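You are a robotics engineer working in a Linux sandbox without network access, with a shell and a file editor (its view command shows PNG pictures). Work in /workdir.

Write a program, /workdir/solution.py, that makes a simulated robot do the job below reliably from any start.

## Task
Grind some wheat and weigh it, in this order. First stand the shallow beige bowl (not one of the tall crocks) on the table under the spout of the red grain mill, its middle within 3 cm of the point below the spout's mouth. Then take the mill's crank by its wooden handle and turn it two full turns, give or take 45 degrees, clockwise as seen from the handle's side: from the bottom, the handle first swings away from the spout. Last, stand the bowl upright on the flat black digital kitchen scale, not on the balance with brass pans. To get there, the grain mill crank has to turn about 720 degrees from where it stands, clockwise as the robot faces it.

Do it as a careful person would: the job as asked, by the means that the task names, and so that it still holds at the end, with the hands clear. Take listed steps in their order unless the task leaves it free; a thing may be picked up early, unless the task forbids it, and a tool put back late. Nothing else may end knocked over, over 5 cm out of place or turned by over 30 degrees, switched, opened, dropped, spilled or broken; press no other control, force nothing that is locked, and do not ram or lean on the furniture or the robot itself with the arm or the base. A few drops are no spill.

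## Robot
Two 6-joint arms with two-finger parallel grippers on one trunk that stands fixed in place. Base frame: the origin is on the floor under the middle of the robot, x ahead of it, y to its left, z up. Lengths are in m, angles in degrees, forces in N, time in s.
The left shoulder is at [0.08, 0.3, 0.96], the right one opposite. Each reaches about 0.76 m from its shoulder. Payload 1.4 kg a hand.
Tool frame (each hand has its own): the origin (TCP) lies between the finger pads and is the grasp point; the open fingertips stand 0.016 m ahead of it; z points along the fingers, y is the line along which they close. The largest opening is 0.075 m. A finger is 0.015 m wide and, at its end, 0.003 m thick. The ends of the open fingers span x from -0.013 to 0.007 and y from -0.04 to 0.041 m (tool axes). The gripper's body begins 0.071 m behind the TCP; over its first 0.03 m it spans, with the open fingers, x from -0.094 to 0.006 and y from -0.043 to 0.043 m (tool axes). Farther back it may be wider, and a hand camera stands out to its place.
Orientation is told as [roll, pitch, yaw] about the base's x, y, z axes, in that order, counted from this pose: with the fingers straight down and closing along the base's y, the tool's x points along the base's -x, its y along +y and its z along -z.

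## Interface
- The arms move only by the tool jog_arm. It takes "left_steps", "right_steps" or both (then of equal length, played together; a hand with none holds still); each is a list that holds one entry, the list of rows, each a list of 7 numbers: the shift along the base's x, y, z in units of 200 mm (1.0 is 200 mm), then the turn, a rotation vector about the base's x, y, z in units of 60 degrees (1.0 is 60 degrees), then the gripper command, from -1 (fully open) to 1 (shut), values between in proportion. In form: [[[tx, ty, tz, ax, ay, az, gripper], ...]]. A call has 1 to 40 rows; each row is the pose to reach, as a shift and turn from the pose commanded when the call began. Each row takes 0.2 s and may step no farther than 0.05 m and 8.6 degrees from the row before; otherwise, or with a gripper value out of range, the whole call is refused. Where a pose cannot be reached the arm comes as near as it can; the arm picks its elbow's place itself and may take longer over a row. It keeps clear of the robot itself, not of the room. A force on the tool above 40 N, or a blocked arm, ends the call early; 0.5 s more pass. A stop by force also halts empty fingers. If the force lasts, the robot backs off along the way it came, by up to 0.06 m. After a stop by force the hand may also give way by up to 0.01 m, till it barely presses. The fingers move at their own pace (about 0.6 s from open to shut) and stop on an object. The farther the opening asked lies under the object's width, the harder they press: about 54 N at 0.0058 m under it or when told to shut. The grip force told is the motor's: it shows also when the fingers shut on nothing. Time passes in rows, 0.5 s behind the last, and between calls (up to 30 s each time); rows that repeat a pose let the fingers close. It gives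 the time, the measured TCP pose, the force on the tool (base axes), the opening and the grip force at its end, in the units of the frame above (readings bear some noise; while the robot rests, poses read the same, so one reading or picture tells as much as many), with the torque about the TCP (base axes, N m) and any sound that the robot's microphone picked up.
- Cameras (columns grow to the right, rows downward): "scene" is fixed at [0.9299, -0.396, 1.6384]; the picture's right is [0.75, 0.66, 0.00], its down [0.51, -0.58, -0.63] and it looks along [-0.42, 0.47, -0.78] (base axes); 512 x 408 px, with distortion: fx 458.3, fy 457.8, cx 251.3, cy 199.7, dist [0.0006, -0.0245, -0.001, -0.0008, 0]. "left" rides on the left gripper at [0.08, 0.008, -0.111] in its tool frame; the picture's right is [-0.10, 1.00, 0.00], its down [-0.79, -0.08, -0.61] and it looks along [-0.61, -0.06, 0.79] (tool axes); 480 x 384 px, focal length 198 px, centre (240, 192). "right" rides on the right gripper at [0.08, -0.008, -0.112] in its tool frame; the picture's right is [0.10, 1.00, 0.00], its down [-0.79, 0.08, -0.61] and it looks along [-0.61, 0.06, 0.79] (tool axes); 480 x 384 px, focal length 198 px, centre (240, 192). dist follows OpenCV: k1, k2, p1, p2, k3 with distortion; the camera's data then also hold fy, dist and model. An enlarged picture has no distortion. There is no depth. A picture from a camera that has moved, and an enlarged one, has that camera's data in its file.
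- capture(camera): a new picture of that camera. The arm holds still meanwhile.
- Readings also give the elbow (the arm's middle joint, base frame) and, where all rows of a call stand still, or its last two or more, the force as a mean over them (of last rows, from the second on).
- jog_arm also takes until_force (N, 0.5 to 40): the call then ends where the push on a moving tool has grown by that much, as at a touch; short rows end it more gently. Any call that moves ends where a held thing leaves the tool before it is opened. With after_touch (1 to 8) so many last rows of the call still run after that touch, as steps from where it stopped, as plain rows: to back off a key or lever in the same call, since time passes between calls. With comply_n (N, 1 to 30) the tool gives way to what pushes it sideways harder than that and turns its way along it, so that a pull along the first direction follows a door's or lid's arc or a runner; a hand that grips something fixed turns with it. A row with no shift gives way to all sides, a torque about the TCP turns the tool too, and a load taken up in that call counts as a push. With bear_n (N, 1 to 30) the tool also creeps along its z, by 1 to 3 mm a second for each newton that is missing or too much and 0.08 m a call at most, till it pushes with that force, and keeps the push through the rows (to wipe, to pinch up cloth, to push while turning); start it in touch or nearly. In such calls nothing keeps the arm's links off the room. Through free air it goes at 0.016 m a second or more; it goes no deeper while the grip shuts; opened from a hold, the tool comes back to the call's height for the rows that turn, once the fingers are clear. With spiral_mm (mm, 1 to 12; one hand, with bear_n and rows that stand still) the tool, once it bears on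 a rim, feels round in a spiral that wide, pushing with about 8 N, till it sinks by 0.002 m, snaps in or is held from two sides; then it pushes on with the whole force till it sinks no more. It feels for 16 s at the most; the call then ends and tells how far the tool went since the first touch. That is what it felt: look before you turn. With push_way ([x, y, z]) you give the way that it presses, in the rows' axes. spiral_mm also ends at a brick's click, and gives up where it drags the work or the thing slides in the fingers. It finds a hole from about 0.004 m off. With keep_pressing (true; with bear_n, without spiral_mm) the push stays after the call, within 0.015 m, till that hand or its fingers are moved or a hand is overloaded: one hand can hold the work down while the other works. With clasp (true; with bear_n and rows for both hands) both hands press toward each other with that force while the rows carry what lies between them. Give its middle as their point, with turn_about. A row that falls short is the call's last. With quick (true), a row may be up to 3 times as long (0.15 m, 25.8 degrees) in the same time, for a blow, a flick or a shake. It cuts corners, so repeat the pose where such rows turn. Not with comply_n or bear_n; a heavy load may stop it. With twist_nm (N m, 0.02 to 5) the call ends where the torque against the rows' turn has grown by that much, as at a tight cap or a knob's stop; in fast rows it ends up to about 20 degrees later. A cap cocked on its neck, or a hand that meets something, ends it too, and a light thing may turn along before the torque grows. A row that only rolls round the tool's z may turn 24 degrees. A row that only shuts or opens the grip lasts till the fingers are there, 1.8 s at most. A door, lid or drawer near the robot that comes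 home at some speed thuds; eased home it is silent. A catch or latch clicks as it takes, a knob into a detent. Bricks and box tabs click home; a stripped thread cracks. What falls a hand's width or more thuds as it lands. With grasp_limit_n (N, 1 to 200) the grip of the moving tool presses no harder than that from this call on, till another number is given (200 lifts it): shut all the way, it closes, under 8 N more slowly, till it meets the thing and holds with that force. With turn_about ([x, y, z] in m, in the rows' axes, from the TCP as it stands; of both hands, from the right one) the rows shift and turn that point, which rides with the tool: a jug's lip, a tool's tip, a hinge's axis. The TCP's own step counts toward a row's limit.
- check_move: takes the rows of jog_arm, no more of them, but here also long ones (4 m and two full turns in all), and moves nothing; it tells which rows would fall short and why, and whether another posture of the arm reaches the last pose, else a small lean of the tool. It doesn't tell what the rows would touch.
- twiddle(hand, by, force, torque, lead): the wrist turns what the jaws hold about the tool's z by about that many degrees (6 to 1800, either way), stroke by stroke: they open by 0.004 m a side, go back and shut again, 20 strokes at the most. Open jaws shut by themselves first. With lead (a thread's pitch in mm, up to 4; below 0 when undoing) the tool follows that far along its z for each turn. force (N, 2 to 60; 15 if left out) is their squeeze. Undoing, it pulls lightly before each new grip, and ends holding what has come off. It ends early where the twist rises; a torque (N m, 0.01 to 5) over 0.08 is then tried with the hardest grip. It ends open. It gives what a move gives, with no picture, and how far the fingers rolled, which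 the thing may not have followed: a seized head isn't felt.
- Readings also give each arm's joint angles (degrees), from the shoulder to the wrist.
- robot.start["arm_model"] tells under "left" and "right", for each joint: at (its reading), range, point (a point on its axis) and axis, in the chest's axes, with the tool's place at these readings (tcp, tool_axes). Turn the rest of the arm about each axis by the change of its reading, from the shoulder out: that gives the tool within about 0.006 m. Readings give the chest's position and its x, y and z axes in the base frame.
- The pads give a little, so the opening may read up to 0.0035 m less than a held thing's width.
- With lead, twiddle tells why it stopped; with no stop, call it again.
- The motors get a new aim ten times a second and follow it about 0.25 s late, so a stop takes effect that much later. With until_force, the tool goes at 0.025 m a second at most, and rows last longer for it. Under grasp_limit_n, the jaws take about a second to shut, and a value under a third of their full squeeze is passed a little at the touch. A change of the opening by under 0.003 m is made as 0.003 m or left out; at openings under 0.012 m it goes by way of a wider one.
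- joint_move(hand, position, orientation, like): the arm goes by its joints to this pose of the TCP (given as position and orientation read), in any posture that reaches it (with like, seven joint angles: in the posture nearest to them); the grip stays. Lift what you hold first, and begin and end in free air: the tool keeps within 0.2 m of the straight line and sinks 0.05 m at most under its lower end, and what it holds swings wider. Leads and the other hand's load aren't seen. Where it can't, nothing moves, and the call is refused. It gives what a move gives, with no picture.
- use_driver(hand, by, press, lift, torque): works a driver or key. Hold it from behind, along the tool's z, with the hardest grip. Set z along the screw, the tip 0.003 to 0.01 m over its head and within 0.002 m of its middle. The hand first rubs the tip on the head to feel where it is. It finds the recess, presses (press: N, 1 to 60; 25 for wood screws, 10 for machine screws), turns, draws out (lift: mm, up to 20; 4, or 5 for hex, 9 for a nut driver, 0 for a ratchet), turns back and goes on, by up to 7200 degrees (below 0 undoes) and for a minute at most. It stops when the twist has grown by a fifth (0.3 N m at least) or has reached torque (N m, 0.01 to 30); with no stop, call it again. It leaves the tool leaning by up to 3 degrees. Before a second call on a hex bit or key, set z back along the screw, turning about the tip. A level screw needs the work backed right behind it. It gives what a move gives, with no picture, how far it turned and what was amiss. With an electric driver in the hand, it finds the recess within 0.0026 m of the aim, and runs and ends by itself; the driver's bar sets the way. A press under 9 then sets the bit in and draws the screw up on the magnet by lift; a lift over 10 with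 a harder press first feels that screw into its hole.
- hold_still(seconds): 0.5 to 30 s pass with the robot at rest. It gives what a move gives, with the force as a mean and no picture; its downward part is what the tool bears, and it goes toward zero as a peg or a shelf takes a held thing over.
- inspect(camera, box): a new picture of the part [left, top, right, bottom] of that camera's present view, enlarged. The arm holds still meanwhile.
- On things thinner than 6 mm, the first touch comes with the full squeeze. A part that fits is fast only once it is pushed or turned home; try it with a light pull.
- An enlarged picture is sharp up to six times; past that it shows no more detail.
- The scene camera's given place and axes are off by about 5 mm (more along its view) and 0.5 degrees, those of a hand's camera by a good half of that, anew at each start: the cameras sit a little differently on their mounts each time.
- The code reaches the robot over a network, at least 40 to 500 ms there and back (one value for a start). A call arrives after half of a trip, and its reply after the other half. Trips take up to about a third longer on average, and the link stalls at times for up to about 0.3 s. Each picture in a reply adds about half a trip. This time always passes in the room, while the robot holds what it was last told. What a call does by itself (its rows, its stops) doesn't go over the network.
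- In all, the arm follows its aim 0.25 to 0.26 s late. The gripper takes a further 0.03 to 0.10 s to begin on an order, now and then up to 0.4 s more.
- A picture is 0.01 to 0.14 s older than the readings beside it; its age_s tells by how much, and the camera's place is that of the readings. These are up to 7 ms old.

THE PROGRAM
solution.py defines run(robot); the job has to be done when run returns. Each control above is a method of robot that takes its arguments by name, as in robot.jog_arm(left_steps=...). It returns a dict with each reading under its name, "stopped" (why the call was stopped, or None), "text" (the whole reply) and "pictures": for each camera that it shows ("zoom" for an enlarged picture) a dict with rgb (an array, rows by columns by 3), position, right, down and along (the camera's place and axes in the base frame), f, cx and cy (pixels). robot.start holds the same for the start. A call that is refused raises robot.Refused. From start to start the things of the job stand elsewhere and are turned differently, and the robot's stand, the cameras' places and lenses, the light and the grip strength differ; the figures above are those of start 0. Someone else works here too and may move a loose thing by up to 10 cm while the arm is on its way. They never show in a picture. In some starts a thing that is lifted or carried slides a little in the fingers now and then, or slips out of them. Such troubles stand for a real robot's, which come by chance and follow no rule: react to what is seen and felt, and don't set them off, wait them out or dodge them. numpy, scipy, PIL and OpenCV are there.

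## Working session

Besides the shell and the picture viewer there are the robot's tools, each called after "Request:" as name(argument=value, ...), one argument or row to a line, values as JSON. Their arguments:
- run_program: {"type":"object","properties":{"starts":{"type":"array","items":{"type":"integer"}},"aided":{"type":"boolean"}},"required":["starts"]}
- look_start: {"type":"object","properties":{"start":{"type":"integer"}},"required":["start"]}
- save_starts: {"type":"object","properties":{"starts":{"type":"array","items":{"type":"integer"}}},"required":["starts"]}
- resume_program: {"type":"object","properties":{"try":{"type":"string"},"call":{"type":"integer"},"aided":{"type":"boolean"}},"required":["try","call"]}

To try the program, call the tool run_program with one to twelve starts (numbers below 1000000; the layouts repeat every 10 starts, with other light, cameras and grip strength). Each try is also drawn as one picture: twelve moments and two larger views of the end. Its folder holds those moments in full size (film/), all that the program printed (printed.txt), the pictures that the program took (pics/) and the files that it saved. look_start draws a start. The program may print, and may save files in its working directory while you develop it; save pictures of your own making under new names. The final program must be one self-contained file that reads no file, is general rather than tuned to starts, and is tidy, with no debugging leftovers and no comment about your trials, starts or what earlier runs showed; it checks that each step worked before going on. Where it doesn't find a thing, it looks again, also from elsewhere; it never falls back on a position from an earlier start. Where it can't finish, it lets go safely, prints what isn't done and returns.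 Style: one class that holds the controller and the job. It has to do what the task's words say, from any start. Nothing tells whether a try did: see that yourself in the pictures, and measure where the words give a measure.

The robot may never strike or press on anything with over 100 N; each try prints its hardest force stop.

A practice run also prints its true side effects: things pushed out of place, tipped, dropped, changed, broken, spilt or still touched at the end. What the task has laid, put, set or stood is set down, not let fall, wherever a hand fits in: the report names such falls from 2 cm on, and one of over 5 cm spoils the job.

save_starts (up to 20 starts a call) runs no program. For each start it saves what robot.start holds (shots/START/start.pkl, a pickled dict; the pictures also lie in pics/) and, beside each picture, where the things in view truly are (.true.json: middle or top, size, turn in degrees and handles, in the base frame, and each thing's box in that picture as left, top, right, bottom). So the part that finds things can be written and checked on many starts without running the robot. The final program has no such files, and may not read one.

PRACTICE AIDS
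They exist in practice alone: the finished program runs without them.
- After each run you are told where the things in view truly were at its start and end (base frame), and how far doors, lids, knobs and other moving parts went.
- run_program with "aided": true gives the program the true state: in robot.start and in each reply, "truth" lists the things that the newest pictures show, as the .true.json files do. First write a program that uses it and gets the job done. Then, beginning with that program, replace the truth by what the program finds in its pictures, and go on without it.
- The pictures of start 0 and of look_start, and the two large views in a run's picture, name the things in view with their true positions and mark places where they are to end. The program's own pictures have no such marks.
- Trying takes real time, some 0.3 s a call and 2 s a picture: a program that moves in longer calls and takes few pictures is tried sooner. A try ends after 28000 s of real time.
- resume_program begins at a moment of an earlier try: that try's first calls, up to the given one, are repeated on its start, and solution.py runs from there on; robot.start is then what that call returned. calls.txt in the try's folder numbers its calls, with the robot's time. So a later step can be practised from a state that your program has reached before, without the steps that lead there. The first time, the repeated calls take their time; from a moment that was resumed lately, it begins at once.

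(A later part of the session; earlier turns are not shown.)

```bash
cd /workdir/dev; cat p3_see.py
```

```text
    # ------------------------------------------------------------------ seeing

    @staticmethod
    def project(picture, points):
        """Pixels of points in the base frame; those behind the camera land far outside."""
        ray = points - picture["position"]
        depth = np.maximum(ray @ picture["along"], 1e-3)
        x, y = ray @ picture["right"] / depth, ray @ picture["down"] / depth
        k1, k2, p1, p2, k3 = picture.get("dist", np.zeros(5))
        square = np.minimum(x * x + y * y, 1)
        gain = 1 + square * (k1 + square * (k2 + square * k3))
        u = x * gain + 2 * p1 * x * y + p2 * (square + 2 * x * x)
        v = y * gain + 2 * p2 * x * y + p1 * (square + 2 * y * y)
        pixels = np.stack([picture["cx"] + picture["f"] * u,
                           picture["cy"] + picture.get("fy", picture["f"]) * v], -1)
        return np.where(depth[..., None] > 0.02, np.clip(pixels, -1e4, 1e4), -1e4)

    @staticmethod
    def sample(plane, pixels):
        """A picture's values at pixels, zero outside it."""
        flat = pixels.reshape(-1, 2).astype(np.float32)
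        grid = np.resize(flat, (len(flat) // 512 + 1, 512, 2))
        values = cv2.remap(plane, grid, None, cv2.INTER_LINEAR)
        values = values.reshape((-1,) + plane.shape[2:])[:len(flat)]
        return values.reshape(pixels.shape[:-1] + plane.shape[2:])

    @staticmethod
    def prepared(picture):
        """The picture with planes for finding edges, and with maps of the things' colours."""
        rgb = cv2.GaussianBlur(np.asarray(picture["rgb"], np.float32), (0, 0), 1.0)
        red, green, blue = np.moveaxis(np.log(rgb + 8), 2, 0)
        redness, yellowness, light = red - green, green - blue, (red + green + blue) / 3
        return dict(picture, planes=np.dstack([0.4 * light, 1.5 * redness, yellowness]),
                    mill=ramp(redness - yellowness, 0.05, 0.3),
                    bowl=(ramp(redness, 0.33, 0.22) * ramp(yellowness, 0.2, 0.3)
                          * ramp(yellowness, 0.7, 0.55)),
                    scale=ramp(redness + yellowness, 0.62, 0.42),
                    brass=ramp(yellowness - redness, 0.35, 0.55))

    def picture(self, camera):
        """A new picture, with the camera put where it is believed to be."""
        picture = self.prepared(self.robot.capture(camera=camera)["pictures"][camera])
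        if camera == "scene":
            return dict(picture, position=picture["position"] + self.scene_shift)
        change = self.whereabouts(camera) @ np.linalg.inv(self.read_pose(camera))
        picture.update({name: change[:3, :3] @ picture[name] for name in ("right", "down", "along")},
                       position=carried(change, picture["position"]), hand=camera)
        return dict(picture, gripper=self.gripper_mask(picture, camera, self.whereabouts(camera)))

    def gripper_mask(self, picture, hand, pose):
        """Where a hand's camera sees its own gripper."""
        finger = FINGER + self.reading[hand + "_grip_width"] / 2 * LEFT
        mask = np.zeros(picture["rgb"].shape[:2], np.float32)
        for part in (PALM, finger, finger * [1, -1, 1]):
            self.paint(mask, self.project(picture, carried(pose, part)), 1)
        return cv2.dilate(mask, np.ones((9, 9)))

    @staticmethod
    def paint(canvas, pixels, value):
        cv2.fillConvexPoly(canvas, cv2.convexHull(np.round(pixels).astype(np.int32)), value)

    @staticmethod
    def cone_outline(cones, eye, spacing):
        """Points on the cones' edges as seen from the eye, the edges' ways, and ways outward."""
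        parts = []
        for start, end, radii, circles in cones:
            ends = np.array([start, end], float)
            length = np.linalg.norm(ends[1] - ends[0])
            axis = (ends[1] - ends[0]) / length
            along = (eye - ends[0]) @ axis
            toward = eye - ends[0] - along * axis
            cosine = (radii[0] + (radii[1] - radii[0]) * along / length) / np.linalg.norm(toward)
            toward = unit(toward)
            aside = np.cross(axis, toward)
            for sign in (1, -1) if abs(cosine) < 1 else ():
                out = cosine * toward + sign * np.sqrt(1 - cosine ** 2) * aside
                first, last = ends + np.outer(radii, out)
                count = int(length / spacing) + 1
                points = first + np.outer((np.arange(count) + 0.5) / count, last - first)
                parts.append(np.broadcast_arrays(points, unit(last - first), out))
            for centre, radius, shows in zip(ends, radii, circles):
                if shows:
                    out = ring(1, 0, max(12, int(2 * np.pi * radius / spacing)))
                    out = out @ np.array([toward, aside, axis])
                    parts.append((centre + radius * out, np.cross(axis, out), out))
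        return np.concatenate(parts, 1)

    @staticmethod
    def hull_outline(surface, eye, spacing):
        """As cone_outline, for the silhouette of a convex thing given by points on its surface."""
        along = unit(surface.mean(0) - eye)
        aside = unit(np.cross(along, [0.01, 0, 1]))
        rays = (surface - eye) @ np.array([aside, np.cross(along, aside), along]).T
        loop = surface[cv2.convexHull(np.float32(rays[:, :2] / rays[:, 2:]), returnPoints=False)[:, 0]]
        loop = np.r_[loop, loop[:1]]
        length = np.r_[0, np.linalg.norm(np.diff(loop, axis=0), axis=1).cumsum()]
        points = np.column_stack([np.interp(np.arange(0, length[-1], spacing), length, column)
                                  for column in loop.T])
        ways = unit(np.roll(points, -1, 0) - np.roll(points, 1, 0))
        return np.array([points, ways, unit(points - surface.mean(0))])

    def outline(self, picture, name, pose, crank_angle, anywhere=False):
        """A thing's edges that the camera can see: points in the thing's frame, their pixels,
        the outward normals there, which points are the crank's, and the share that is in view."""
        eye = local(pose, picture["position"])
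        crank = placed(turned(AHEAD, crank_angle), CRANK)
        if name == "mill":
            edges = [self.hull_outline(corners(*box), eye, 0.004) for box in MILL_CLAMP]
            edges += [self.cone_outline(cones, eye, 0.004) for cones in (MILL, crank)]
        elif name == "bowl":
            edges = [self.hull_outline(BOWL_SURFACE, eye, 0.005)]
            rim = ring(BOWL_RADIUS, BOWL_HEIGHT - 0.001, 90)
            out = unit(rim * [1, 1, 0])
            near = ((eye - rim) * (out - WALL_LEAN * UP)).sum(1) > 0.03
            edges.append(np.array([rim, np.cross(UP, out), out])[:, near])
        else:
            edges = [self.hull_outline(SCALE_SURFACE, eye, 0.005)]
        points, ways, outward = np.concatenate(edges, 1)
        moving = np.arange(len(points)) >= len(points) - edges[-1].shape[1] * (name == "mill")
        steps = np.r_[0:0.02:0.004, 0.02:0.26:0.012] / 0.26
        sight = (eye - points) * np.minimum(1, 0.26 / np.linalg.norm(eye - points, axis=1))[:, None]
        rays = points[:, None] + sight[:, None] * steps[:, None]
        facing = np.ones(len(points), bool)
        if name == "mill":
            gaps = [cone_gap(rays, MILL + crank)] + [box_gap(rays, *box) for box in MILL_CLAMP + [TABLE]]
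            facing = np.min(gaps, (0, 2)) > -0.0007
        world = carried(pose, points)
        pixels = self.project(picture, world)
        seen = facing & ((pixels > 4) & (pixels < np.array(picture["rgb"].shape[1::-1]) - 5)).all(1)
        if name != "mill" and "mill" in self.things:
            seen &= cone_gap(local(self.things["mill"], carried(pose, rays)), MILL).min(1) > 0.002
        if name == "scale":
            seen &= self.sample(picture["brass"], pixels) < 0.5
            if "bowl" in self.things:
                seen &= cone_gap(local(self.things["bowl"], carried(pose, rays)), BOWL_BULK).min(1) > 0.004
        seen &= ~self.hidden(picture, world, pixels)
        if anywhere:
            seen = facing
        tangent = unit(self.project(picture, carried(pose, points + 1e-4 * ways)) - pixels)
        normal = tangent[:, ::-1] * [1, -1]
        away = self.project(picture, carried(pose, points + 1e-4 * outward)) - pixels
        normal *= np.where((normal * away).sum(1) < 0, -1, 1)[:, None]
        share = seen.sum() / max(facing.sum(), 1)
        return points[seen], pixels[seen], normal[seen], moving[seen], share

    def hidden(self, picture, points, pixels):
        """Which points the robot hides from the camera."""
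        hidden = np.zeros(len(points), bool)
        if "gripper" in picture:
            hidden |= self.sample(picture["gripper"], pixels) > 0
        for hand in SIDES:
            if hand != picture.get("hand"):
                centres, radii = self.present_balls(hand)
                hidden |= shadowed(points, picture["position"], centres, radii + 0.008)
        return hidden

    def find_edges(self, picture, pixels, normals, reach):
        """How far along each normal the nearest clear edge lies, and how clear it is."""
        steps = np.arange(-reach - 2.0, reach + 2.5)
        profile = self.sample(picture["planes"], pixels[:, None] + normals[:, None] * steps[:, None])
        slope = np.linalg.norm(profile[:, 2:] - profile[:, :-2], axis=2)
        steps = steps[1:-1]
        liking = np.minimum(slope, 0.12 + 0.2 * slope) * np.exp(-0.5 * (steps / reach) ** 2)
        best = np.clip(liking.argmax(1), 1, len(steps) - 2)
        before, peak, after = (slope[np.arange(len(best)), best + k] for k in (-1, 0, 1))
        fine = 0.5 * (before - after) / np.minimum(before - 2 * peak + after, -1e-6)
        return steps[best] + np.clip(fine, -1, 1), peak

    def fit(self, picture, name, guess, spread, about=None, step=None, reaches=(8, 6, 4, 3, 2)):
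        """Fit a thing's outline to the picture by a step from the guess: shift, turn and turn of
        the crank, each likely within its spread. Gives the share of edges that match, and the step."""
        step = np.zeros(7) if step is None else step
        match = 0.0
        for reach in reaches:
            start = step[6]
            points, pixels, normals, moving, share = self.outline(
                picture, name, stepped(guess, step, about), self.crank_angle + start)
            if share < 0.25:
                return 0.0, step
            distance, strength = self.find_edges(picture, pixels, normals, reach)
            found = pixels + normals * distance[:, None]
            match = np.mean((abs(distance) < 1.3) & (strength > 0.045))

            def misfit(trial):
                moved = np.where(moving[:, None], carried(turned(AHEAD, trial[6] - start), points), points)
                drawn = self.project(picture, carried(stepped(guess, trial, about), moved))
                miss = ((drawn - found) * normals).sum(1) / max(1.0, reach / 3)
                tamed = np.sign(miss) * np.sqrt(np.log1p(miss ** 2))
                return np.r_[0.7 * tamed * np.minimum(strength / 0.08, 1), trial / spread]

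            step = least_squares(misfit, step, x_scale=spread, max_nfev=5).x
        return match, step

    def on_table(self, points, margin):
        """Whether points lie over the table, to whose corner the mill is clamped."""
        inward = local(self.things["mill"], points)
        return (inward[..., 0] > margin) & (inward[..., 1] < 0.06 - margin)

    def mill_overlaps(self, picture, poses):
        """How well the mill's red parts, drawn at each pose, cover what is red in the picture."""
        parts = [corners(*MILL_CLAMP[0])] + [cone_points(cone) for cone in MILL + CRANK[3:]]
        red = [1] + [int(cone not in (MILL_CAP, HOPPER)) for cone in MILL] + [1] * 3
        middles = np.array([part.mean(0) for part in parts])
        bounds = np.cumsum([0] + [len(part) for part in parts])
        overlaps = []
        for pose, pixels in zip(poses, self.project(picture, carried(poses, np.concatenate(parts)))):
            canvas = np.zeros(picture["mill"].shape, np.float32)
            for k in np.argsort(-np.linalg.norm(middles - local(pose, picture["position"]), axis=1)):
                self.paint(canvas, pixels[bounds[k]:bounds[k + 1]], red[k])
            overlaps.append(np.vdot(canvas, picture["mill"]) - 0.5 * cv2.countNonZero(canvas))
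        return np.array(overlaps)

    def colour_score(self, picture, name, poses):
        """How much more of its colour there is within a thing at each pose than around it."""
        inside, outside = (self.project(picture, carried(poses, probes)) for probes in PROBES[name])
        score = self.sample(picture[name], inside).mean(-1) - self.sample(picture[name], outside).mean(-1)
        if name == "bowl":
            light = [np.median(self.sample(picture["planes"], pixels)[..., 0], -1) for pixels in (inside, outside)]
            score = score * ramp(light[0] - light[1], -0.05, 0.08)
        return score

    def guesses(self, picture, name):
        """A few upright poses within reach at which the picture has the thing's colours."""
        height = TABLE_HEIGHT + AXLE_HEIGHT * (name == "mill")
        yaws = {"mill": range(-100, 101, 8), "bowl": [0], "scale": range(0, 180, 10)}[name]
        places = np.mgrid[0:1.1:0.008, -1.1:1.1:0.008, height:height + 1].reshape(3, -1).T
        places = places[np.hypot(places[:, 0] - 0.06, abs(places[:, 1]) - 0.3) < 1.0]
        if name != "mill":
            places = places[self.on_table(places, 0.03)]
        nearby = cv2.dilate(picture[name], np.ones((25, 25)))
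        middles = self.project(picture, places + PROBES[name][0].mean(0) * UP)
        places = places[self.sample(nearby, middles) > 0.7]
        if len(places) == 0:
            return []
        poses = shifted(places) @ turned(UP, np.array(yaws) * DEG)[:, None]
        scores = np.array([self.colour_score(picture, name, row) for row in poses])
        poses = poses.reshape(-1, 4, 4)[np.argsort(-scores, axis=None)[:1200]]
        if name == "mill":
            poses = poses[np.argsort(-self.mill_overlaps(picture, poses))]
        guesses = []
        while len(guesses) < 5 and len(poses):
            guesses.append(poses[0])
            poses = poses[(np.linalg.norm(poses[:, :3, 3] - poses[0, :3, 3], axis=1) > 0.025)
                          | (poses[:, :3, 0] @ poses[0, :3, 0] < np.cos(12 * DEG))]
        return guesses

    def floor_below(self, places):
        """The height of what a bowl would stand on at these places: the scale or the table."""
        if "scale" not in self.things:
            return TABLE_HEIGHT
        over = (abs(local(self.things["scale"], places))[..., :2] < SCALE_CORNER[:2]).all(-1)
        return TABLE_HEIGHT + SCALE_CORNER[2] * over

    def locate(self, picture, name, guesses=None, tilt=0.5 * DEG):
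        """Look for a thing in the picture, and note its pose if it is there."""
        tilt = max(tilt, 3 * DEG * ("hand" in picture))
        spread = np.array([0.02, 0.02, 0.015, tilt, tilt, 10 * DEG, 2 * DEG])
        best, pose, rise = 0, None, 0
        for guess in self.guesses(picture, name) if guesses is None else guesses:
            match, step = self.fit(picture, name, guess, spread)
            colour = self.colour_score(picture, name, stepped(guess, step))
            if match > 0.7 and colour > 0.15 and abs(step[2]) < 0.05 and match + colour > best:
                best, pose, rise = match + colour, stepped(guess, step), step[2]
                self.last_match, self.last_dz = match, colour / 10
        if pose is None:
            return False
        place, sight = pose[:3, 3], pose[:3, 3] - picture["position"]
        if name == "mill":
            self.scene_shift = self.scene_shift - rise * UP * ("hand" not in picture)
            pose = shifted(place - rise * UP) @ turned(UP, np.arctan2(pose[1, 0], pose[0, 0]))
        elif name == "scale":
            place = place + sight * (TABLE_HEIGHT - place[2]) / sight[2]
            both = shifted(place) @ turned(UP, np.arctan2(pose[1, 0], pose[0, 0]) + np.array([0, np.pi]))
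            ends = self.project(picture, carried(both, SCALE_DISPLAY + ring(0.009, 0, 8)))
            paleness = np.median(self.sample(picture["planes"], ends), axis=1) @ [1, -2, 1]
            pose = both[paleness.argmax()]
        elif pose[2, 2] > np.cos(8 * DEG):
            pose = shifted(place + sight * (self.floor_below(place) - place[2]) / sight[2])
        self.things[name] = pose
        return True

    def crank_match(self, picture, mill, angle):
        """How many more of the crank's edges are in the picture at this angle than are missing."""
        _, pixels, normals, moving, _ = self.outline(picture, "mill", mill, angle)
        if not moving.any():
            return 0
        distance, strength = self.find_edges(picture, pixels[moving], normals[moving], 3)
        return (2 * np.exp(-0.5 * (distance / 1.5) ** 2) * ramp(strength, 0.03, 0.08) - 0.8).sum()

    def rough_steps(self, picture, name, spread):
        """A few different steps from a thing's expected pose that roughly line up its outline."""
        pose, eye = self.things[name], picture["position"]
        points, _, normals, moving, _ = self.outline(picture, name, pose, self.crank_angle, anywhere=True)
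        points, normals = carried(pose, points[~moving][::2]) - eye, normals[~moving][::2]
        steps, noise = np.zeros((1, 6)), 1.2 * spread[:6]
        for width in (6, 5, 4, 3, 2.5):
            planes = cv2.GaussianBlur(np.dstack([picture[name], picture["planes"]]), (0, 0), width / 2.5)
            steps = np.resize(steps, (2400, 6)) + noise * self.random.normal(size=(2400, 6))
            pixels = self.project(picture, carried(shifted(eye + steps[:, :3]) @ turned(steps[:, 3:]), points))
            contrast = self.sample(planes, pixels - width * normals) - self.sample(planes, pixels + width * normals)
            evidence = contrast[..., 0] + 2 * np.minimum(np.linalg.norm(contrast[..., 1:], axis=-1), 0.2)
            in_view = self.sample(1 - picture["gripper"], pixels)
            scores = (in_view * (evidence - 0.25)).mean(1) - 0.003 * ((steps / spread[:6]) ** 2).sum(1)
            best = np.argsort(-scores)[:120]
            steps, pixels, noise = steps[best], pixels[best], 0.055 * width * spread[:6]
        chosen = []
        while len(chosen) < 3 and len(steps):
            chosen.append(np.r_[steps[0], 0])
            apart = np.linalg.norm(pixels - pixels[0], axis=-1).mean(1) > 4
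            steps, pixels = steps[apart], pixels[apart]
        return chosen

    def measure(self, picture, name):
        """Fit a thing near where the hand's camera should see it: the match and the step."""
        pose, eye = self.things[name], picture["position"]
        spread = np.array([0.015, 0.015, 0.012, 3 * DEG, 3 * DEG, 3 * DEG, 30 * DEG])
        fits = []
        for step in self.rough_steps(picture, name, spread):
            fits.append(self.fit(picture, name, pose, spread, eye, step))
            step = fits[-1][1].copy()
            if name == "mill":
                step[6] = self.find_crank(picture, stepped(pose, step, eye))[0] - self.crank_angle
            fits.append(self.fit(picture, name, pose, spread, eye, step))
        return max(fits, key=lambda fit: fit[0] - 0.003 * ((fit[1] / spread) ** 2).sum())

    def find_crank(self, picture, mill):
        """The crank's angle in the picture, likely near the last one known, and how well it shows."""
        turns = np.arange(-60, 61, 3) * DEG
        matches = [self.crank_match(picture, mill, self.crank_angle + turn) - 12 * turn ** 2 for turn in turns]
        return self.crank_angle + turns[np.argmax(matches)], max(matches)

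    def correct(self, hand, name):
        """Look at a thing with the hand's camera and learn from it where the hand truly is."""
        picture = self.picture(hand)
        match, step = self.measure(picture, name)
        if match < 0.7:
            return False
        self.crank_angle += step[6]
        read = self.read_pose(hand)
        seen = stepped(self.things[name], step, picture["position"])
        true = self.things[name] @ np.linalg.inv(seen) @ self.truly(hand, read)
        shift = shifted(true[:3, 3] - read[:3, 3])
        self.error[hand] = shift, np.linalg.inv(shift @ read) @ true
        return True
```

```bash
cd /workdir/dev; cat p4_move.py
```

```text
    # ------------------------------------------------------------------ room to move

    def room(self, points, ignore=()):
        """How far points are from the robot's trunk, the furniture and the things."""
        gaps = [box_gap(points, *box) for box in TRUNK]
        if "mill" in self.things:
            inward = local(self.things["mill"], points)
            crank = [] if "crank" in ignore else placed(turned(AHEAD, self.crank_angle), CRANK)
            boxes = MILL_CLAMP + SURROUNDINGS + self.beyond_scale + [TABLE] * ("table" not in ignore)
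            gaps += [cone_gap(inward, MILL + crank)] + [box_gap(inward, *box) for box in boxes]
        if "scale" in self.things and "scale" not in ignore:
            gaps.append(box_gap(local(self.things["scale"], points), -SCALE_CORNER, SCALE_CORNER))
        if "bowl" in self.things and "bowl" not in ignore:
            gaps.append(cone_gap(local(self.things["bowl"], points), BOWL_BULK))
        return np.min(gaps, 0)

    def ease(self, hand, poses, opening, ignore=()):
        """How easily the hand reaches each pose: 1 with room to spare, 0 or less not at all."""
        joints, slack = self.inverse(hand, self.as_read(hand, poses))
        margin = np.minimum(joints - JOINT_LOW, JOINT_HIGH - joints).min(-1)
        ease = np.clip(np.minimum(margin / (15 * DEG), slack / 0.025), -1, 1)
        centres, radii = self.balls(hand, joints[ease > 0], opening)
        gaps = np.minimum(self.room(centres, ignore), box_gap(centres * [1, -SIDES[hand], 1], *PARKED_ARM)) - radii
        gaps[:, :-6] = np.minimum(gaps, box_gap(centres * [1, SIDES[hand], 1], *SHOULDER) - radii)[:, :-6]
        ease[ease > 0] = np.minimum(ease[ease > 0], gaps.min(-1) / 0.03)
        return ease

    def route(self, hand, goal):
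        """Joint angles along a way to the goal that keeps clear of everything, or None."""
        others, their_radii = self.present_balls(OTHER[hand])

        def survey(joints):
            centres, radii = self.balls(hand, joints, self.opening[hand])
            apart = cdist(centres.reshape(-1, 3), others) - their_radii - 0.02
            return centres, np.minimum(self.room(centres), apart.min(1).reshape(centres.shape[:-1])) - radii

        ends = np.array([self.read_joints(hand), goal])
        end_centres, end_gaps = survey(ends)

        def free(joints):
            centres, gaps = survey(joints)
            gone = np.linalg.norm(centres[:, None] - end_centres, axis=-1)
            return (gaps > np.minimum(0.04, (end_gaps + 0.25 * gone).min(1)) - 0.004).all(1)

        def leg(start, end):
            return np.linspace(start, end, int(np.linalg.norm((end - start) * JOINT_LEVER) / 0.015) + 2)

        for count in (0, 300, 900):
            nodes = ends[0] + np.clip(self.random.uniform(-0.4, 1.4, (count, 1)), 0, 1) * (goal - ends[0])
            nodes += self.random.normal(size=(count, 6)) * self.random.uniform(0.05, 0.7, (count, 1))
            nodes = np.clip(nodes, JOINT_LOW + 3 * DEG, JOINT_HIGH - 3 * DEG)
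            nodes = np.r_[ends, nodes[free(nodes)]]
            costs = cdist(nodes * JOINT_LEVER, nodes * JOINT_LEVER) ** 1.6 + 1e-9
            checked = np.zeros(costs.shape, bool)
            for _ in range(150):
                total, before = dijkstra(costs, indices=1, return_predecessors=True)
                if np.isinf(total[0]):
                    break
                chain = [0]
                while chain[-1] != 1:
                    chain.append(before[chain[-1]])
                for a, b in zip(chain, chain[1:]):
                    if not checked[a, b] and not free(leg(nodes[a], nodes[b])).all():
                        costs[a, b] = costs[b, a] = np.inf
                    checked[a, b] = checked[b, a] = True
                if np.isfinite(costs[chain[:-1], chain[1:]]).all():
                    way = []
                    while len(chain) > 1:
                        legs = [leg(nodes[chain[0]], nodes[k]) for k in chain[1:]]
                        skip = next(k for k in reversed(range(len(legs))) if k == 0 or free(legs[k]).all())
                        way.append(legs[skip])
                        chain = chain[skip + 1:]
                    return np.concatenate(way)
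        return None

    # ------------------------------------------------------------------ moving

    def play(self, hand, poses, opening=None, pace=0.02, **options):
        """Aim the hand at these poses, as read, one after another. False if it was stopped."""
        self.parked.discard(hand)
        if opening is not None:
            self.opening[hand] = opening
        grip = 1 - 2 * self.opening[hand] / WIDE_OPEN
        way = [self.aim[hand]]
        for pose in poses:
            start, step = way[-1], difference(way[-1], pose)
            count = int(max(np.linalg.norm(step[:3]) / pace, np.linalg.norm(step[3:]) / (7 * DEG))) + 1
            way += [stepped(start, step * (k + 1) / count) for k in range(count)]
        for first in range(1, len(way), 24):
            part = way[first:first + 24]
            rows = [[*(difference(self.aim[hand], pose) / ROW_UNITS).tolist(), grip] for pose in part]
            self.reading = self.robot.jog_arm(**{hand + "_steps": [rows]}, **options)
            self.aim[hand] = part[-1]
            if self.reading["stopped"] or any("out of reach" in key for key in self.reading):
                self.aim[hand], self.lead[hand] = self.read_pose(hand), np.zeros(6)
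                return False
        return True

    def move(self, hand, poses, **options):
        """Lead the hand through true poses, or as near to them as it reaches."""
        aims = np.array([stepped(self.as_read(hand, pose), self.lead[hand]) for pose in poses])
        joints = np.clip(self.inverse(hand, aims)[0], JOINT_LOW, JOINT_HIGH)
        return self.play(hand, self.forward(hand, joints)[0], **options)

    def whereabouts(self, hand):
        return self.truly(hand, self.read_pose(hand))

    def settle(self, hand, pose, within=0.004):
        """Aim past a true pose by as much as the soft joints fall short of it."""
        for attempt in range(4):
            miss = difference(self.read_pose(hand), self.as_read(hand, pose))
            far = max(np.linalg.norm(miss[:3]), 0.1 * np.linalg.norm(miss[3:]))
            if far < within or far > 0.035 or attempt == 3:
                return far < 0.012
            self.lead[hand] = self.lead[hand] + 0.8 * miss
            if not self.move(hand, [pose]):
                return False

    def relax(self, hand):
        """Aim at where the hand is, so that it pushes on nothing."""
        self.lead[hand] = np.zeros(6)
        self.play(hand, [self.read_pose(hand)])

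    def grip(self, hand, opening):
        """Set the fingers; gives the width at which they come to rest."""
        self.play(hand, [self.aim[hand]], opening)
        return self.reading[hand + "_grip_width"]

    def travel(self, hand, joints):
        """Take the empty hand through free air to a posture."""
        way = self.route(hand, joints)
        self.lead[hand] = np.zeros(6)
        return way is not None and self.play(hand, self.forward(hand, way[1:])[0], pace=0.03)

    def go(self, hand, pose, opening):
        """Take the empty hand to a true pose, with the other one out of the way."""
        self.park(OTHER[hand])
        if self.opening[hand] != opening:
            self.grip(hand, opening)
        return self.travel(hand, self.inverse(hand, self.as_read(hand, pose))[0])

    def park(self, hand):
        """Fold the arm up at its own side, where it hides least from the scene camera."""
        if hand in self.parked:
            return
        centres, radii = self.balls(hand, PARKING, WIDE_OPEN)
        costs = 0.2 * PARKING[:, 0] - 30 * np.minimum((self.room(centres) - radii).min(1), 0.06)
        if "mill" in self.things:
            places = [carried(self.things["mill"], BELOW_SPOUT)] + [pose[:3, 3] for pose in self.things.values()]
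            points = np.concatenate([place + ring(0.09, 0.02, 8) for place in places])
            eye = self.robot.start["pictures"]["scene"]["position"]
            costs += [5 * shadowed(points, eye, balls, radii + 0.02).mean() for balls in centres]
        if any(self.travel(hand, joints) for joints in PARKING[np.argsort(costs)[:3]]):
            self.parked.add(hand)
```

```bash
cd /workdir/dev; cat p5_job.py
```

```text
    # ------------------------------------------------------------------ finding the things

    def spot(self, picture, name):
        """Look for a thing where it last was, then anywhere, and for a bowl that lies aslant."""
        return (name in self.things and self.locate(picture, name, [self.things[name]])
                or self.locate(picture, name)
                or name == "bowl" and self.locate(picture, name, tilt=12 * DEG))

    def find(self, *names):
        """Find things from the scene camera, again with the arms folded away, then from the hands."""
        missing = list(names)
        views = [("scene", None)] * 2 + [(hand, joints) for joints in LOOKOUTS for hand in SIDES]
        for index, (camera, joints) in enumerate(views):
            for hand in SIDES if index else ():
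                if hand != camera:
                    self.park(hand)
            if joints is not None and not self.travel(camera, joints):
                continue
            picture = self.picture(camera)
            missing = [name for name in missing if not self.spot(picture, name)]
            if not missing:
                return
        raise RuntimeError("the " + missing[0] + " is nowhere to be seen")

    def stays(self, name):
        """False if the scene camera shows that a loose thing is no longer where it was."""
        before = self.things[name]
        if self.spot(self.picture("scene"), name) and np.linalg.norm(difference(before, self.things[name])[:3]) > 0.02:
            return False
        self.things[name] = before
        return True

    # ------------------------------------------------------------------ the bowl

    def bowl_way(self, start, end):
        """Poses of the bowl from one place to another, just clear of the table and the scale."""
        places = np.linspace(start[:3, 3], end, 24)
        gap = box_gap(local(self.things["scale"], places), -SCALE_CORNER, SCALE_CORNER)
        places[:, 2] = TABLE_HEIGHT + CARRYING_HEIGHT + SCALE_CORNER[2] * ramp(gap, 0.11, 0.075)
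        return np.r_[[start], shifted(places), [shifted(end)]]

    def pinch_ease(self, hand, bowl):
        """The ease of all pinches of a standing bowl, with coming and going."""
        return np.minimum(*(self.ease(hand, bowl @ PINCHES @ back, PINCH_OPENING, ["bowl"])
                            for back in (np.eye(4), OFF_THE_RIM)))

    def plan_carry(self, hand, way, held=None):
        """The best pinch for each pose of the way: the least ease, the style, the places round the rim.

        The bowl is round, so the hand may swivel it as it goes. A pinch that is held is kept."""
        ease = self.ease(hand, way[:, None, None] @ PINCHES, 0.01, ["bowl"])
        ease[-1] = self.pinch_ease(hand, way[-1])
        if held is None:
            ease[0] = self.pinch_ease(hand, way[0])
        costs = np.exp(-6 * (ease - self.random.uniform(0, 0.1, (len(PINCHES), 1))))
        total = 8 * costs[0]
        if held is not None:
            total = np.full(total.shape, np.inf)
            total[held] = 0
        choices = []
        for index in range(1, len(way)):
            swivels = np.array([0] if index in (1, len(way) - 1) else [0, 1, -1, 2, -2])
            options = np.array([np.roll(total, swivel, 1) + 0.004 * swivel ** 2 for swivel in swivels])
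            choices.append(swivels[options.argmin(0)])
            total = options.min(0) + costs[index] * (8 if index == len(way) - 1 else 1)
        style, *places = np.unravel_index(total.argmin(), total.shape)
        for choice in reversed(choices):
            places.insert(0, (places[0] - choice[style, places[0]]) % total.shape[1])
        return ease[np.arange(len(way)), style, places].min(), style, places

    def stopover(self, end):
        """A free place on the table at which to change the pinch or the hand on the way to the end."""
        def easiest(bowl):
            return np.array([self.pinch_ease(hand, bowl).max(1) for hand in SIDES])

        here, there = easiest(self.things["bowl"]), easiest(shifted(end))
        places = carried(self.things["mill"], np.mgrid[0.09:0.4:0.04, -0.32:-0.04:0.04, -AXLE_HEIGHT:0].reshape(3, -1).T)
        places = places[self.room(places[:, None] + BOWL_SURFACE[::6], ["bowl", "table"]).min(1) > 0.02]
        eases = [min(np.minimum(here, between).max(), np.minimum(between, there).max())
                 for between in map(easiest, shifted(places))]
        return places[np.argmax(eases)] if eases else end

    def face_bowl(self, hand, pose, opening):
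        """Go to a pose near the bowl and take the hand's bearings. False if the bowl has moved."""
        if not self.go(hand, pose, opening) or not self.stays("bowl"):
            return False
        if self.correct(hand, "bowl"):
            return self.settle(hand, pose, 0.006)
        self.spot(self.picture(hand), "bowl")
        return False

    def holds_bowl(self, hand):
        return 0.001 < self.reading[hand + "_grip_width"] < 0.016

    def pinch(self, hand, pose):
        """Go in to a pose on the rim and shut the fingers. True if they hold the bowl's wall."""
        if self.move(hand, [pose], pace=0.01) and self.settle(hand, pose):
            self.grip(hand, 0)
        return self.holds_bowl(hand)

    def hover(self, hand, poses):
        """Lift the bowl and carry it through the poses. False if that was stopped or it is lost."""
        self.lead[hand][2] = max(self.lead[hand][2], DROOP)
        for part in np.split(poses, [1, len(poses) // 2]):
            if not self.move(hand, part, pace=0.01) or not self.holds_bowl(hand):
                return False
            self.settle(hand, part[-1])
        return self.holds_bowl(hand)

    def set_down(self, hand):
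        """Lower the carried bowl till it stands, and take the load off the arm."""
        self.play(hand, [shifted(-CARRYING_HEIGHT * UP) @ self.read_pose(hand)], pace=0.005)
        self.relax(hand)

    def carry_bowl(self, hand, way, style, places, goal):
        """Pinch the bowl's wall, carry it along the way and stand it at the end. While it is
        still held, follow the goal if that has moved, and make up for any slide in the fingers."""
        poses = way @ PINCHES[style, places]
        if not self.face_bowl(hand, poses[0] @ OFF_THE_RIM, PINCH_OPENING):
            return
        aloft = False
        for _ in range(4 if self.pinch(hand, poses[0]) else 0):
            aloft = True
            if not self.hover(hand, poses[1:-1]):
                break
            self.things["bowl"] = way[-2]
            if goal != self.on_scale or self.stays("scale"):
                self.set_down(hand)
                self.things["bowl"], aloft = way[-1], False
                if (goal is None or not self.holds_bowl(hand)
                        or not self.locate(self.picture("scene"), "bowl", way[-1:])
                        or self.bowl_stands(goal(), 0.009)):
                    break
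            way = self.bowl_way(self.things["bowl"], goal())
            slide = np.linalg.inv(way[0] @ PINCHES[style, places[-1]]) @ self.whereabouts(hand)
            ease, style, places = self.plan_carry(hand, way, (style, places[-1]))
            poses = way @ PINCHES[style, places] @ slide
            if ease < 0.05:
                break
        if aloft and self.holds_bowl(hand):
            self.set_down(hand)
        self.grip(hand, PINCH_OPENING)
        self.move(hand, [self.whereabouts(hand) @ OFF_THE_RIM], pace=0.01)

    def plan_stretch(self, hand, flip, places):
        """The pinches of the near rim that reach a bowl at these places with least tipping, and their ease."""
        inward = [0.06, 0.3 * SIDES[hand], 0] - places
        poses = (shifted(places) @ turned(UP, np.arctan2(inward[:, 1], inward[:, 0])))[:, None] @ STRETCHES[flip]
        slack = self.inverse(hand, self.as_read(hand, poses))[1]
        poses = poses[np.arange(len(places)), np.minimum(slack, 0.015).argmax(1)]
        return poses, self.ease(hand, poses @ shifted(-0.015 * UP), STRETCH_OPENING, ["bowl"])

    def plan_draw(self):
        """The hand, finger and places along which a far bowl can be drawn nearest to a shoulder."""
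        start = self.things["bowl"][:3, 3]
        hand = "left" if start[1] > 0 else "right"
        shoulder = np.array([0.06, 0.3 * SIDES[hand], start[2]])
        options = []
        for way in carried(turned(UP, np.arange(-40, 41, 10) * DEG), unit(shoulder - start)[None]):
            places = start + np.arange(0, 0.2, 0.01)[:, None] * way
            distance = np.linalg.norm(places - shoulder, axis=1)
            gap = self.room(places[:, None] + BOWL_SURFACE[::6], ["bowl", "table"]).min(1)
            free = (gap > min(0.025, gap[0] - 0.003)) & self.on_table(places, 0.08) & (distance > 0.62)
            for flip in (0, 1):
                ease = self.plan_stretch(hand, flip, places)[1]
                count = np.append(free & (ease > min(0.5, max(ease[0], 0) - 0.05)), False).argmin()
                if count > 2:
                    options.append((0.03 * ease[:count].mean() - distance[count - 1], flip, places[:count]))
        return (hand, *max(options, key=lambda option: option[0])[1:]) if options else None

    def draw_bowl(self, hand, flip, places):
        """Pinch a far bowl's near rim and draw it over the table through these places."""
        def poses():
            return self.plan_stretch(hand, flip, places)[0]

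        if not self.face_bowl(hand, poses()[0] @ BACKED_OFF, STRETCH_OPENING):
            return
        near = poses()[0] @ shifted(-0.035 * UP)
        if self.move(hand, [near], pace=0.01) and self.settle(hand, near) and self.correct(hand, "bowl"):
            if self.pinch(hand, poses()[0]):
                self.move(hand, poses()[1:], pace=0.008)
                self.things["bowl"] = shifted(places[-1])
                self.relax(hand)
                self.grip(hand, 0.02)
            self.grip(hand, STRETCH_OPENING)
        self.move(hand, [self.whereabouts(hand) @ BACKED_OFF], pace=0.01)

    def under_spout(self):
        return carried(self.things["mill"], BELOW_SPOUT)

    def on_scale(self):
        return carried(self.things["scale"], SCALE_PAN)

    def bowl_stands(self, place, within):
        bowl = self.things["bowl"]
        return np.linalg.norm(bowl[:3, 3] - place) < within and bowl[2, 2] > np.cos(DEG)

    def best_carry(self, end):
        """The ease of carrying the bowl to a place with the better hand, and how to do it."""
        way = self.bowl_way(self.things["bowl"], end)
        (ease, style, places), hand = max((self.plan_carry(hand, way), hand) for hand in SIDES)
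        return ease, (hand, way, style, places)

    def bring_bowl(self, goal, within):
        """Stand the bowl at the place that goal() gives, till it is seen there with the hand away."""
        relays = 0
        for attempt in range(12):
            self.find("bowl", "scale")
            if self.bowl_stands(goal(), within + 0.001 * attempt):
                return
            ease, carry = self.best_carry(goal())
            draw, heading = None, goal
            if max(self.pinch_ease(hand, self.things["bowl"]).max() for hand in SIDES) < 0.25:
                draw = self.plan_draw()
            if not draw and ease < (0.25 if relays < 2 else 0.05):
                relayed, relay = self.best_carry(self.stopover(goal()))
                if relayed > ease + 0.1:
                    ease, carry, heading, relays = relayed, relay, None, relays + 1
            if draw:
                self.draw_bowl(*draw)
            elif ease > 0.05:
                self.carry_bowl(*carry, heading)
            else:
                raise RuntimeError("the bowl is out of reach")
            for hand in SIDES:
                self.park(hand)
        raise RuntimeError("the bowl could not be stood in its place")

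    # ------------------------------------------------------------------ the crank

    def plan_stroke(self, last_hand):
        """The next stroke's hand, grip and end angle, such that the rest can be done as well.

        The handle is fast on the crank, and a wrist can't follow it for a whole turn."""
        grid = 10 * DEG
        poses = self.things["mill"] @ turned(AHEAD, np.arange(36) * grid)[:, None] @ HANDLE_GRIPS
        backed = poses @ BACKED_OFF
        held = np.array([self.ease(hand, poses, 0.026, ["crank"]) for hand in SIDES])
        free = np.array([np.minimum(*(self.ease(hand, near, WIDE_OPEN, ["crank"]) for near in (poses, backed)))
                         for hand in SIDES])
        dislike = np.array([self.disliked_grips[hand] + 0.1 * (hand != last_hand) for hand in SIDES])
        final = round(FULL_TURNS / grid)
        now = min(round(self.crank_angle / grid), final - 1)
        stops = list(range(now + 1, final + 1))
        costs, strokes = {final: 0}, {}
        for start in reversed([now] + stops[:-1]):
            costs[start] = np.inf
            for end in (k for k in stops if start < k <= start + 22):
                ease = np.minimum(held[:, np.arange(start, end + 2) % 36].min(1),
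                                  np.minimum(free[:, start % 36], free[:, end % 36]))
                ease -= dislike
                side, grip = np.unravel_index(ease.argmax(), ease.shape)
                cost = costs[end] + 1 + 30 * np.exp(-7 * ease.max())
                if cost < costs[start]:
                    costs[start], strokes[start] = cost, (list(SIDES)[side], HANDLE_GRIPS[grip], end * grid)
        return strokes[now]

    def felt_angle(self, hand, near):
        """The crank's angle by the place of the hand that holds it."""
        _, y, z = local(self.things["mill"], carried(self.whereabouts(hand), HANDLE_IN_HAND))
        return near + (np.arctan2(y, -z) - near + np.pi) % (2 * np.pi) - np.pi

    def stroke(self, hand, grip, end):
        """Take the handle, turn the crank on to an angle, let go and look where it stands."""
        def holding(angle):
            return self.things["mill"] @ turned(AHEAD, angle) @ grip

        planned = self.crank_angle
        if not self.go(hand, holding(planned) @ BACKED_OFF, WIDE_OPEN) or not self.correct(hand, "mill"):
            return False
        if abs(self.crank_angle - planned) > 12 * DEG:
            return True
        start = holding(self.crank_angle)
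        self.move(hand, [start @ BACKED_OFF])
        self.settle(hand, start @ BACKED_OFF, 0.006)
        if self.move(hand, [start], pace=0.012) and self.settle(hand, start, 0.004):
            if 0.017 < self.grip(hand, 0) < 0.034:
                aimed, turning = self.crank_angle, True
                while turning and self.crank_angle < end - 3 * DEG and aimed < end + 25 * DEG:
                    target = max(end, aimed + end - self.crank_angle) if aimed >= end else min(end, aimed + 140 * DEG)
                    angles = np.linspace(aimed, target, int((target - aimed) / (6 * DEG)) + 2)
                    turning = self.move(hand, holding(angles[1:]))
                    aimed, self.crank_angle = target, self.felt_angle(hand, (aimed + target) / 2)
                    turning &= self.reading[hand + "_grip_width"] > 0.017 and aimed - self.crank_angle < 30 * DEG
                self.relax(hand)
            self.grip(hand, WIDE_OPEN)
        self.move(hand, [self.whereabouts(hand) @ BACKED_OFF], pace=0.012)
        return self.correct(hand, "mill")

    def grind(self):
        """Turn the crank twice round, stroke by stroke, with the bowl under the spout."""
        hand = "left"
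        for _ in range(20):
            if self.crank_angle > FULL_TURNS - 15 * DEG:
                return
            if not self.stays("bowl"):
                self.bring_bowl(self.under_spout, 0.013)
            hand, grip, end = self.plan_stroke(hand)
            before = self.crank_angle
            seen = self.stroke(hand, grip, end)
            if self.crank_angle < (before + end) / 2:
                alike = np.einsum("gij,ij->g", HANDLE_GRIPS[:, :3, :3], grip[:3, :3]) > 2.7
                self.disliked_grips[hand] += 0.2 * alike
            if not seen:
                self.park(hand)
                angle, match = self.find_crank(self.picture("scene"), self.things["mill"])
                if match > 15:
                    self.crank_angle = angle
        raise RuntimeError("the crank could not be turned all the way")

    # ------------------------------------------------------------------ the job

    def look_around(self):
        self.find("mill")
        self.find("bowl", "scale")
        far_side = local(self.things["mill"], carried(self.things["scale"], SCALE_SURFACE))[:, 1].min()
        self.beyond_scale = [((0.08, -3, -2), (2, far_side - 0.04, -0.04))]

    def withdraw(self):
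        """Let go of whatever is held and take both hands away."""
        for hand in SIDES:
            if self.opening[hand] < PINCH_OPENING:
                if self.holds_bowl(hand):
                    self.set_down(hand)
                self.grip(hand, STRETCH_OPENING)
                self.move(hand, [self.whereabouts(hand) @ BACKED_OFF], pace=0.01)
            self.park(hand)

    def work(self):
        steps = [("finding the mill, the bowl and the scale", self.look_around),
                 ("standing the bowl under the spout", lambda: self.bring_bowl(self.under_spout, 0.013)),
                 ("turning the crank twice", self.grind),
                 ("standing the bowl on the scale", lambda: self.bring_bowl(self.on_scale, 0.018))]
        for index, (_, step) in enumerate(steps):
            try:
                step()
            except (RuntimeError, self.robot.Refused) as trouble:
                print(f"Stopped: {trouble}. Not done:", "; ".join(name for name, _ in steps[index:]))
                self.withdraw()
                return
        print("The wheat is ground and the bowl stands on the scale.")


def run(robot):
    GrindAndWeigh(robot).work()
```

```bash
cd /workdir/dev; cat wrap.py; cat dev.sh build.sh; cat fakerobot.py
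```

```text
# ---- dev logging only
import pickle, time, traceback
np.set_printoptions(suppress=True, linewidth=200, precision=3)
MM = np.array([1e3] * 3 + [1 / DEG] * 4)
class Spy:
    def __init__(s, robot): s.r = robot; s.start = robot.start; s.Refused = robot.Refused; s.job = None; s.n = 0
    def jog_arm(s, **kw):
        rep = s.r.jog_arm(**kw); s.n += 1; s.last = rep
        extra = [f'{k}={v}' for k, v in rep.items() if 'reach' in k or 'sound' in k or 'heard' in k]
        if rep['stopped'] or extra: print('   !! call', s.n, rep['stopped'], extra)
        return rep
    def capture(s, **kw):
        rep = s.r.capture(**kw); s.n += 1; s.truth = rep.get('truth', []); return rep
class Logged(GrindAndWeigh):
    depth = 0; log = []
    def state(s, h):
        d = difference(s.aim[h], s.read_pose(h)) * MM[:6]
        return f"P{s.read_pose(h)[:3,3]} off{d.round().astype(int)} F{np.round(s.reading[h+'_contact_force']).astype(int)} w{s.reading[h+'_grip_width']} f{s.reading[h+'_finger_force']}"
    def picture(s, camera):
        p = super().picture(camera)
        s.log.append(dict(camera=camera, n=s.robot.n, pic={k: v for k, v in p.items() if k not in ('planes', 'mill', 'bowl', 'scale', 'brass', 'gripper')}, reading={k: v for k, v in s.reading.items() if k not in ('pictures', 'truth')},
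                          things=dict(s.things), error=dict(s.error), opening=dict(s.opening), crank=s.crank_angle, truth=s.robot.truth))
        tr = {t['name']: t for t in s.robot.truth}; txt = ''
        if 'flour bowl' in tr: txt += f" bowl {tr['flour bowl']['centre']} tilt {tr['flour bowl']['tilt']}"
        if 'grain mill crank' in tr: txt += f" crank {tr['grain mill crank']['now']}"
        print('  ' * s.depth + f'[pic {len(s.log)-1} call {s.robot.n} {camera}]{txt}')
        return p
    def peek(s, label, hand, r=0.14):
        p = s.robot.start['pictures']['scene']; c = s.whereabouts(hand)[:3, 3]; u = s.project(p, c); d = r * p['f'] / np.linalg.norm(c - p['position'])
        u = np.clip(u, d, np.array(p['rgb'].shape[1::-1]) - d - 1)
        rep = s.robot.r.inspect(camera='scene', box=[int(u[0] - d), int(u[1] - d * .8), int(u[0] + d), int(u[1] + d * .8)]); s.robot.n += 1
        tr = {t['name']: t for t in rep.get('truth', [])}.get('flour bowl', {})
        print('PEEK', label, tr.get('centre'), 'tilt', tr.get('tilt'), s.state(hand), 'call', s.robot.n)
    moves = []
    def play(s, hand, poses, *a, **k):
        q0 = s.read_joints(hand); a0 = s.inverse(hand, s.aim[hand])[0]; r = super().play(hand, poses, *a, **k)
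        s.moves.append((hand, s.robot.n, a0, s.inverse(hand, np.array(poses))[0], q0, s.read_joints(hand), s.reading[hand + '_grip_width'], r)); return r
    def measure(s, picture, name):
        m, st = super().measure(picture, name); print('  ' * s.depth + f'measure {name} {m:.2f} {(st*MM).round(1)}'); s.log[-1]['fit'] = (name, m, st); return m, st
    def locate(s, picture, name, *a, **k):
        ok = super().locate(picture, name, *a, **k)
        print('  ' * s.depth + f'locate {name} {"near" if a else k or "any"} ' + (f'{s.things[name][:3,3]} tilt {np.degrees(np.arccos(min(1,s.things[name][2,2]))):.0f} match {s.last_match:.2f}' if ok else 'NO'))
        if ok: s.log[-1].setdefault('found', {})[name] = s.things[name]
        return ok
def logged(name, show):
    f = getattr(GrindAndWeigh, name)
    def g(s, *a, **k):
        if name == 'park' and a[0] in s.parked: return
        if show == 'enter': print('  ' * s.depth + f'> {name}', *[x for x in a if isinstance(x, (str, float, np.integer))])
        s.depth += 1
        try: r = f(s, *a, **k)
        finally: s.depth -= 1
        if show != 'enter': print('  ' * s.depth + f"{name} {show(s, a, r)} (call {s.robot.n}, t {s.reading['t']})")
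        return r
    setattr(Logged, name, g)
for n in ('carry_bowl', 'stroke', 'bring_bowl', 'grind', 'draw_bowl'):
    if hasattr(GrindAndWeigh, n): logged(n, 'enter')
for n in ('go', 'park', 'grip', 'relax', 'set_down', 'move', 'hover', 'pinch'): logged(n, lambda s, a, r: f'{a[0]} {r} ' + s.state(a[0]))
logged('settle', lambda s, a, r: f'{r} miss {(difference(s.as_read(a[0], a[1]), s.read_pose(a[0])) * MM[:6]).round(1)}')
logged('correct', lambda s, a, r: f'{r} shift {(s.error[a[0]][0][:3,3]*1e3).round(1)} turn {Rotation.from_matrix(s.error[a[0]][1][:3,:3]).as_rotvec(degrees=True).round(1)} crank {s.crank_angle/DEG:.1f}')
logged('plan_carry', lambda s, a, r: f'{a[0]} ease {r[0]:.2f} style {r[1]} places {r[2][0]}..{r[2][-1]}')
logged('stopover', lambda s, a, r: f'{r}')
logged('plan_stroke', lambda s, a, r: f'{r[0]} to {r[2]/DEG:.0f}')
def run(robot):
    import io, contextlib
    job = Logged(Spy(robot)); job.log = []; job.moves = []; out = io.StringIO()
    with contextlib.redirect_stdout(out):
        try: MAIN(job)
        except Exception: print(traceback.format_exc())
    text = out.getvalue(); open('log.txt', 'w').write(text); lines = text.splitlines()
    print(' '.join(f'{k}:{text.count(k)}' for k in ('> carry', '> draw', '> stroke', 'correct False', '!!', ' NO', 'go left False', 'go right False', 'hover left False', 'hover right False')  if k in text))
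    print(lines[-1][:300])
    pickle.dump(job.log, open('log.pkl', 'wb')); pickle.dump(job.moves, open('moves.pkl', 'wb'))
MAIN = lambda job: job.work()
#!/bin/bash
cd /workdir/dev; ./build.sh; cat sol.py wrap.py $1 > ../solution.py; python3 -m py_compile ../solution.py
#!/bin/bash
cd /workdir/dev; cat p[0-9]_*.py > sol.py; python3 -m py_compile sol.py
# kinematic stand-in: checks plans and code paths offline (pictures are replaced by perfect knowledge)
import sys,pickle,time
from sol import *
from plan import layout
class Fake:
    Refused=ValueError
    def __init__(s,i):
        s.start=pickle.load(open(f'../shots/{i}/start.pkl','rb'));s.rep=dict(s.start);s.rows=0;s.calls=0
        j=GrindAndWeigh(s);s.pose=dict(j.aim)
    def capture(s,camera): return s.start
    def jog_arm(s,**kw):
        h='left' if 'left_steps' in kw else 'right';rows=np.array(kw[h+'_steps'][0]);s.rows+=len(rows);s.calls+=1
        P=[stepped(s.pose[h],r[:6]*ROW_UNITS) for r in rows];s.pose[h]=P[-1];q,sl=GrindAndWeigh.inverse(h,np.array(P))
        if sl.min()<0 or (q<JOINT_LOW-2*DEG).any() or (q>JOINT_HIGH+2*DEG).any(): print('   LIMIT',sl.min())
        r=s.rep=dict(s.rep,stopped=None);r[h+'_position']=P[-1][:3,3];r[h+'_orientation']=Rotation.from_matrix(P[-1][:3,:3]@FINGERS_DOWN).as_euler('xyz',degrees=True)
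        r[h+'_joint angles']=np.insert(q[-1]/DEG,2,0);w=(1-rows[-1,6])/2*.075
        r[h+'_grip_width']=w if w>0 else (0.024 if local(s.job.things['mill'],P[-1][:3,3])[0]<0 else 0.004);return r
class Blind(GrindAndWeigh):
    blind=False
    def find(s,*n):
        if not s.blind: super().find(*n)
    def stays(s,n): return True
    def correct(s,h,n): return True
    def locate(s,*a,**k): return True if s.blind else super().locate(*a,**k)
    def picture(s,c): return None if s.blind else super().picture(c)
    def find_crank(s,*a): return 0,0
    def draw_bowl(s,*a): s.say.append('draw');super().draw_bowl(*a)
    def look_around(s): super().look_around();s.blind=True
    def plan_carry(s,*a):
        r=super().plan_carry(*a);s.say.append(f'{a[0][0]}{r[0]:.2f}/{r[1]}');return r
    def plan_stroke(s,*a):
        r=super().plan_stroke(*a);P=s.things['mill']@turned(AHEAD,np.linspace(s.crank_angle,r[2],20))@r[1];e=min(s.ease(r[0],P,.026,['crank']).min(),s.ease(r[0],P[[0,-1]]@BACKED_OFF,.075,['crank']).min());s.say.append(f'{r[0][0]}>{r[2]/DEG:.0f}({e:.2f})');return r
    def stopover(s,*a):
        r=super().stopover(*a);s.say.append('relay');return r
    def route(s,*a):
        t=time.time();r=super().route(*a)
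        if r is None or time.time()-t>2: s.say.append(f'ROUTE {a[0]} {r is not None} {time.time()-t:.1f}')
        return r
def one(i):
    t=time.time();f=Fake(i);j=f.job=Blind(f);j.say=[];j.work();print(i,' '.join(j.say),'rows',f.rows,'calls',f.calls,f'{time.time()-t:.0f}s',flush=True)
if __name__=='__main__':
    from multiprocessing import Pool
    Pool(2).map(one,eval(sys.argv[1]),1)
```

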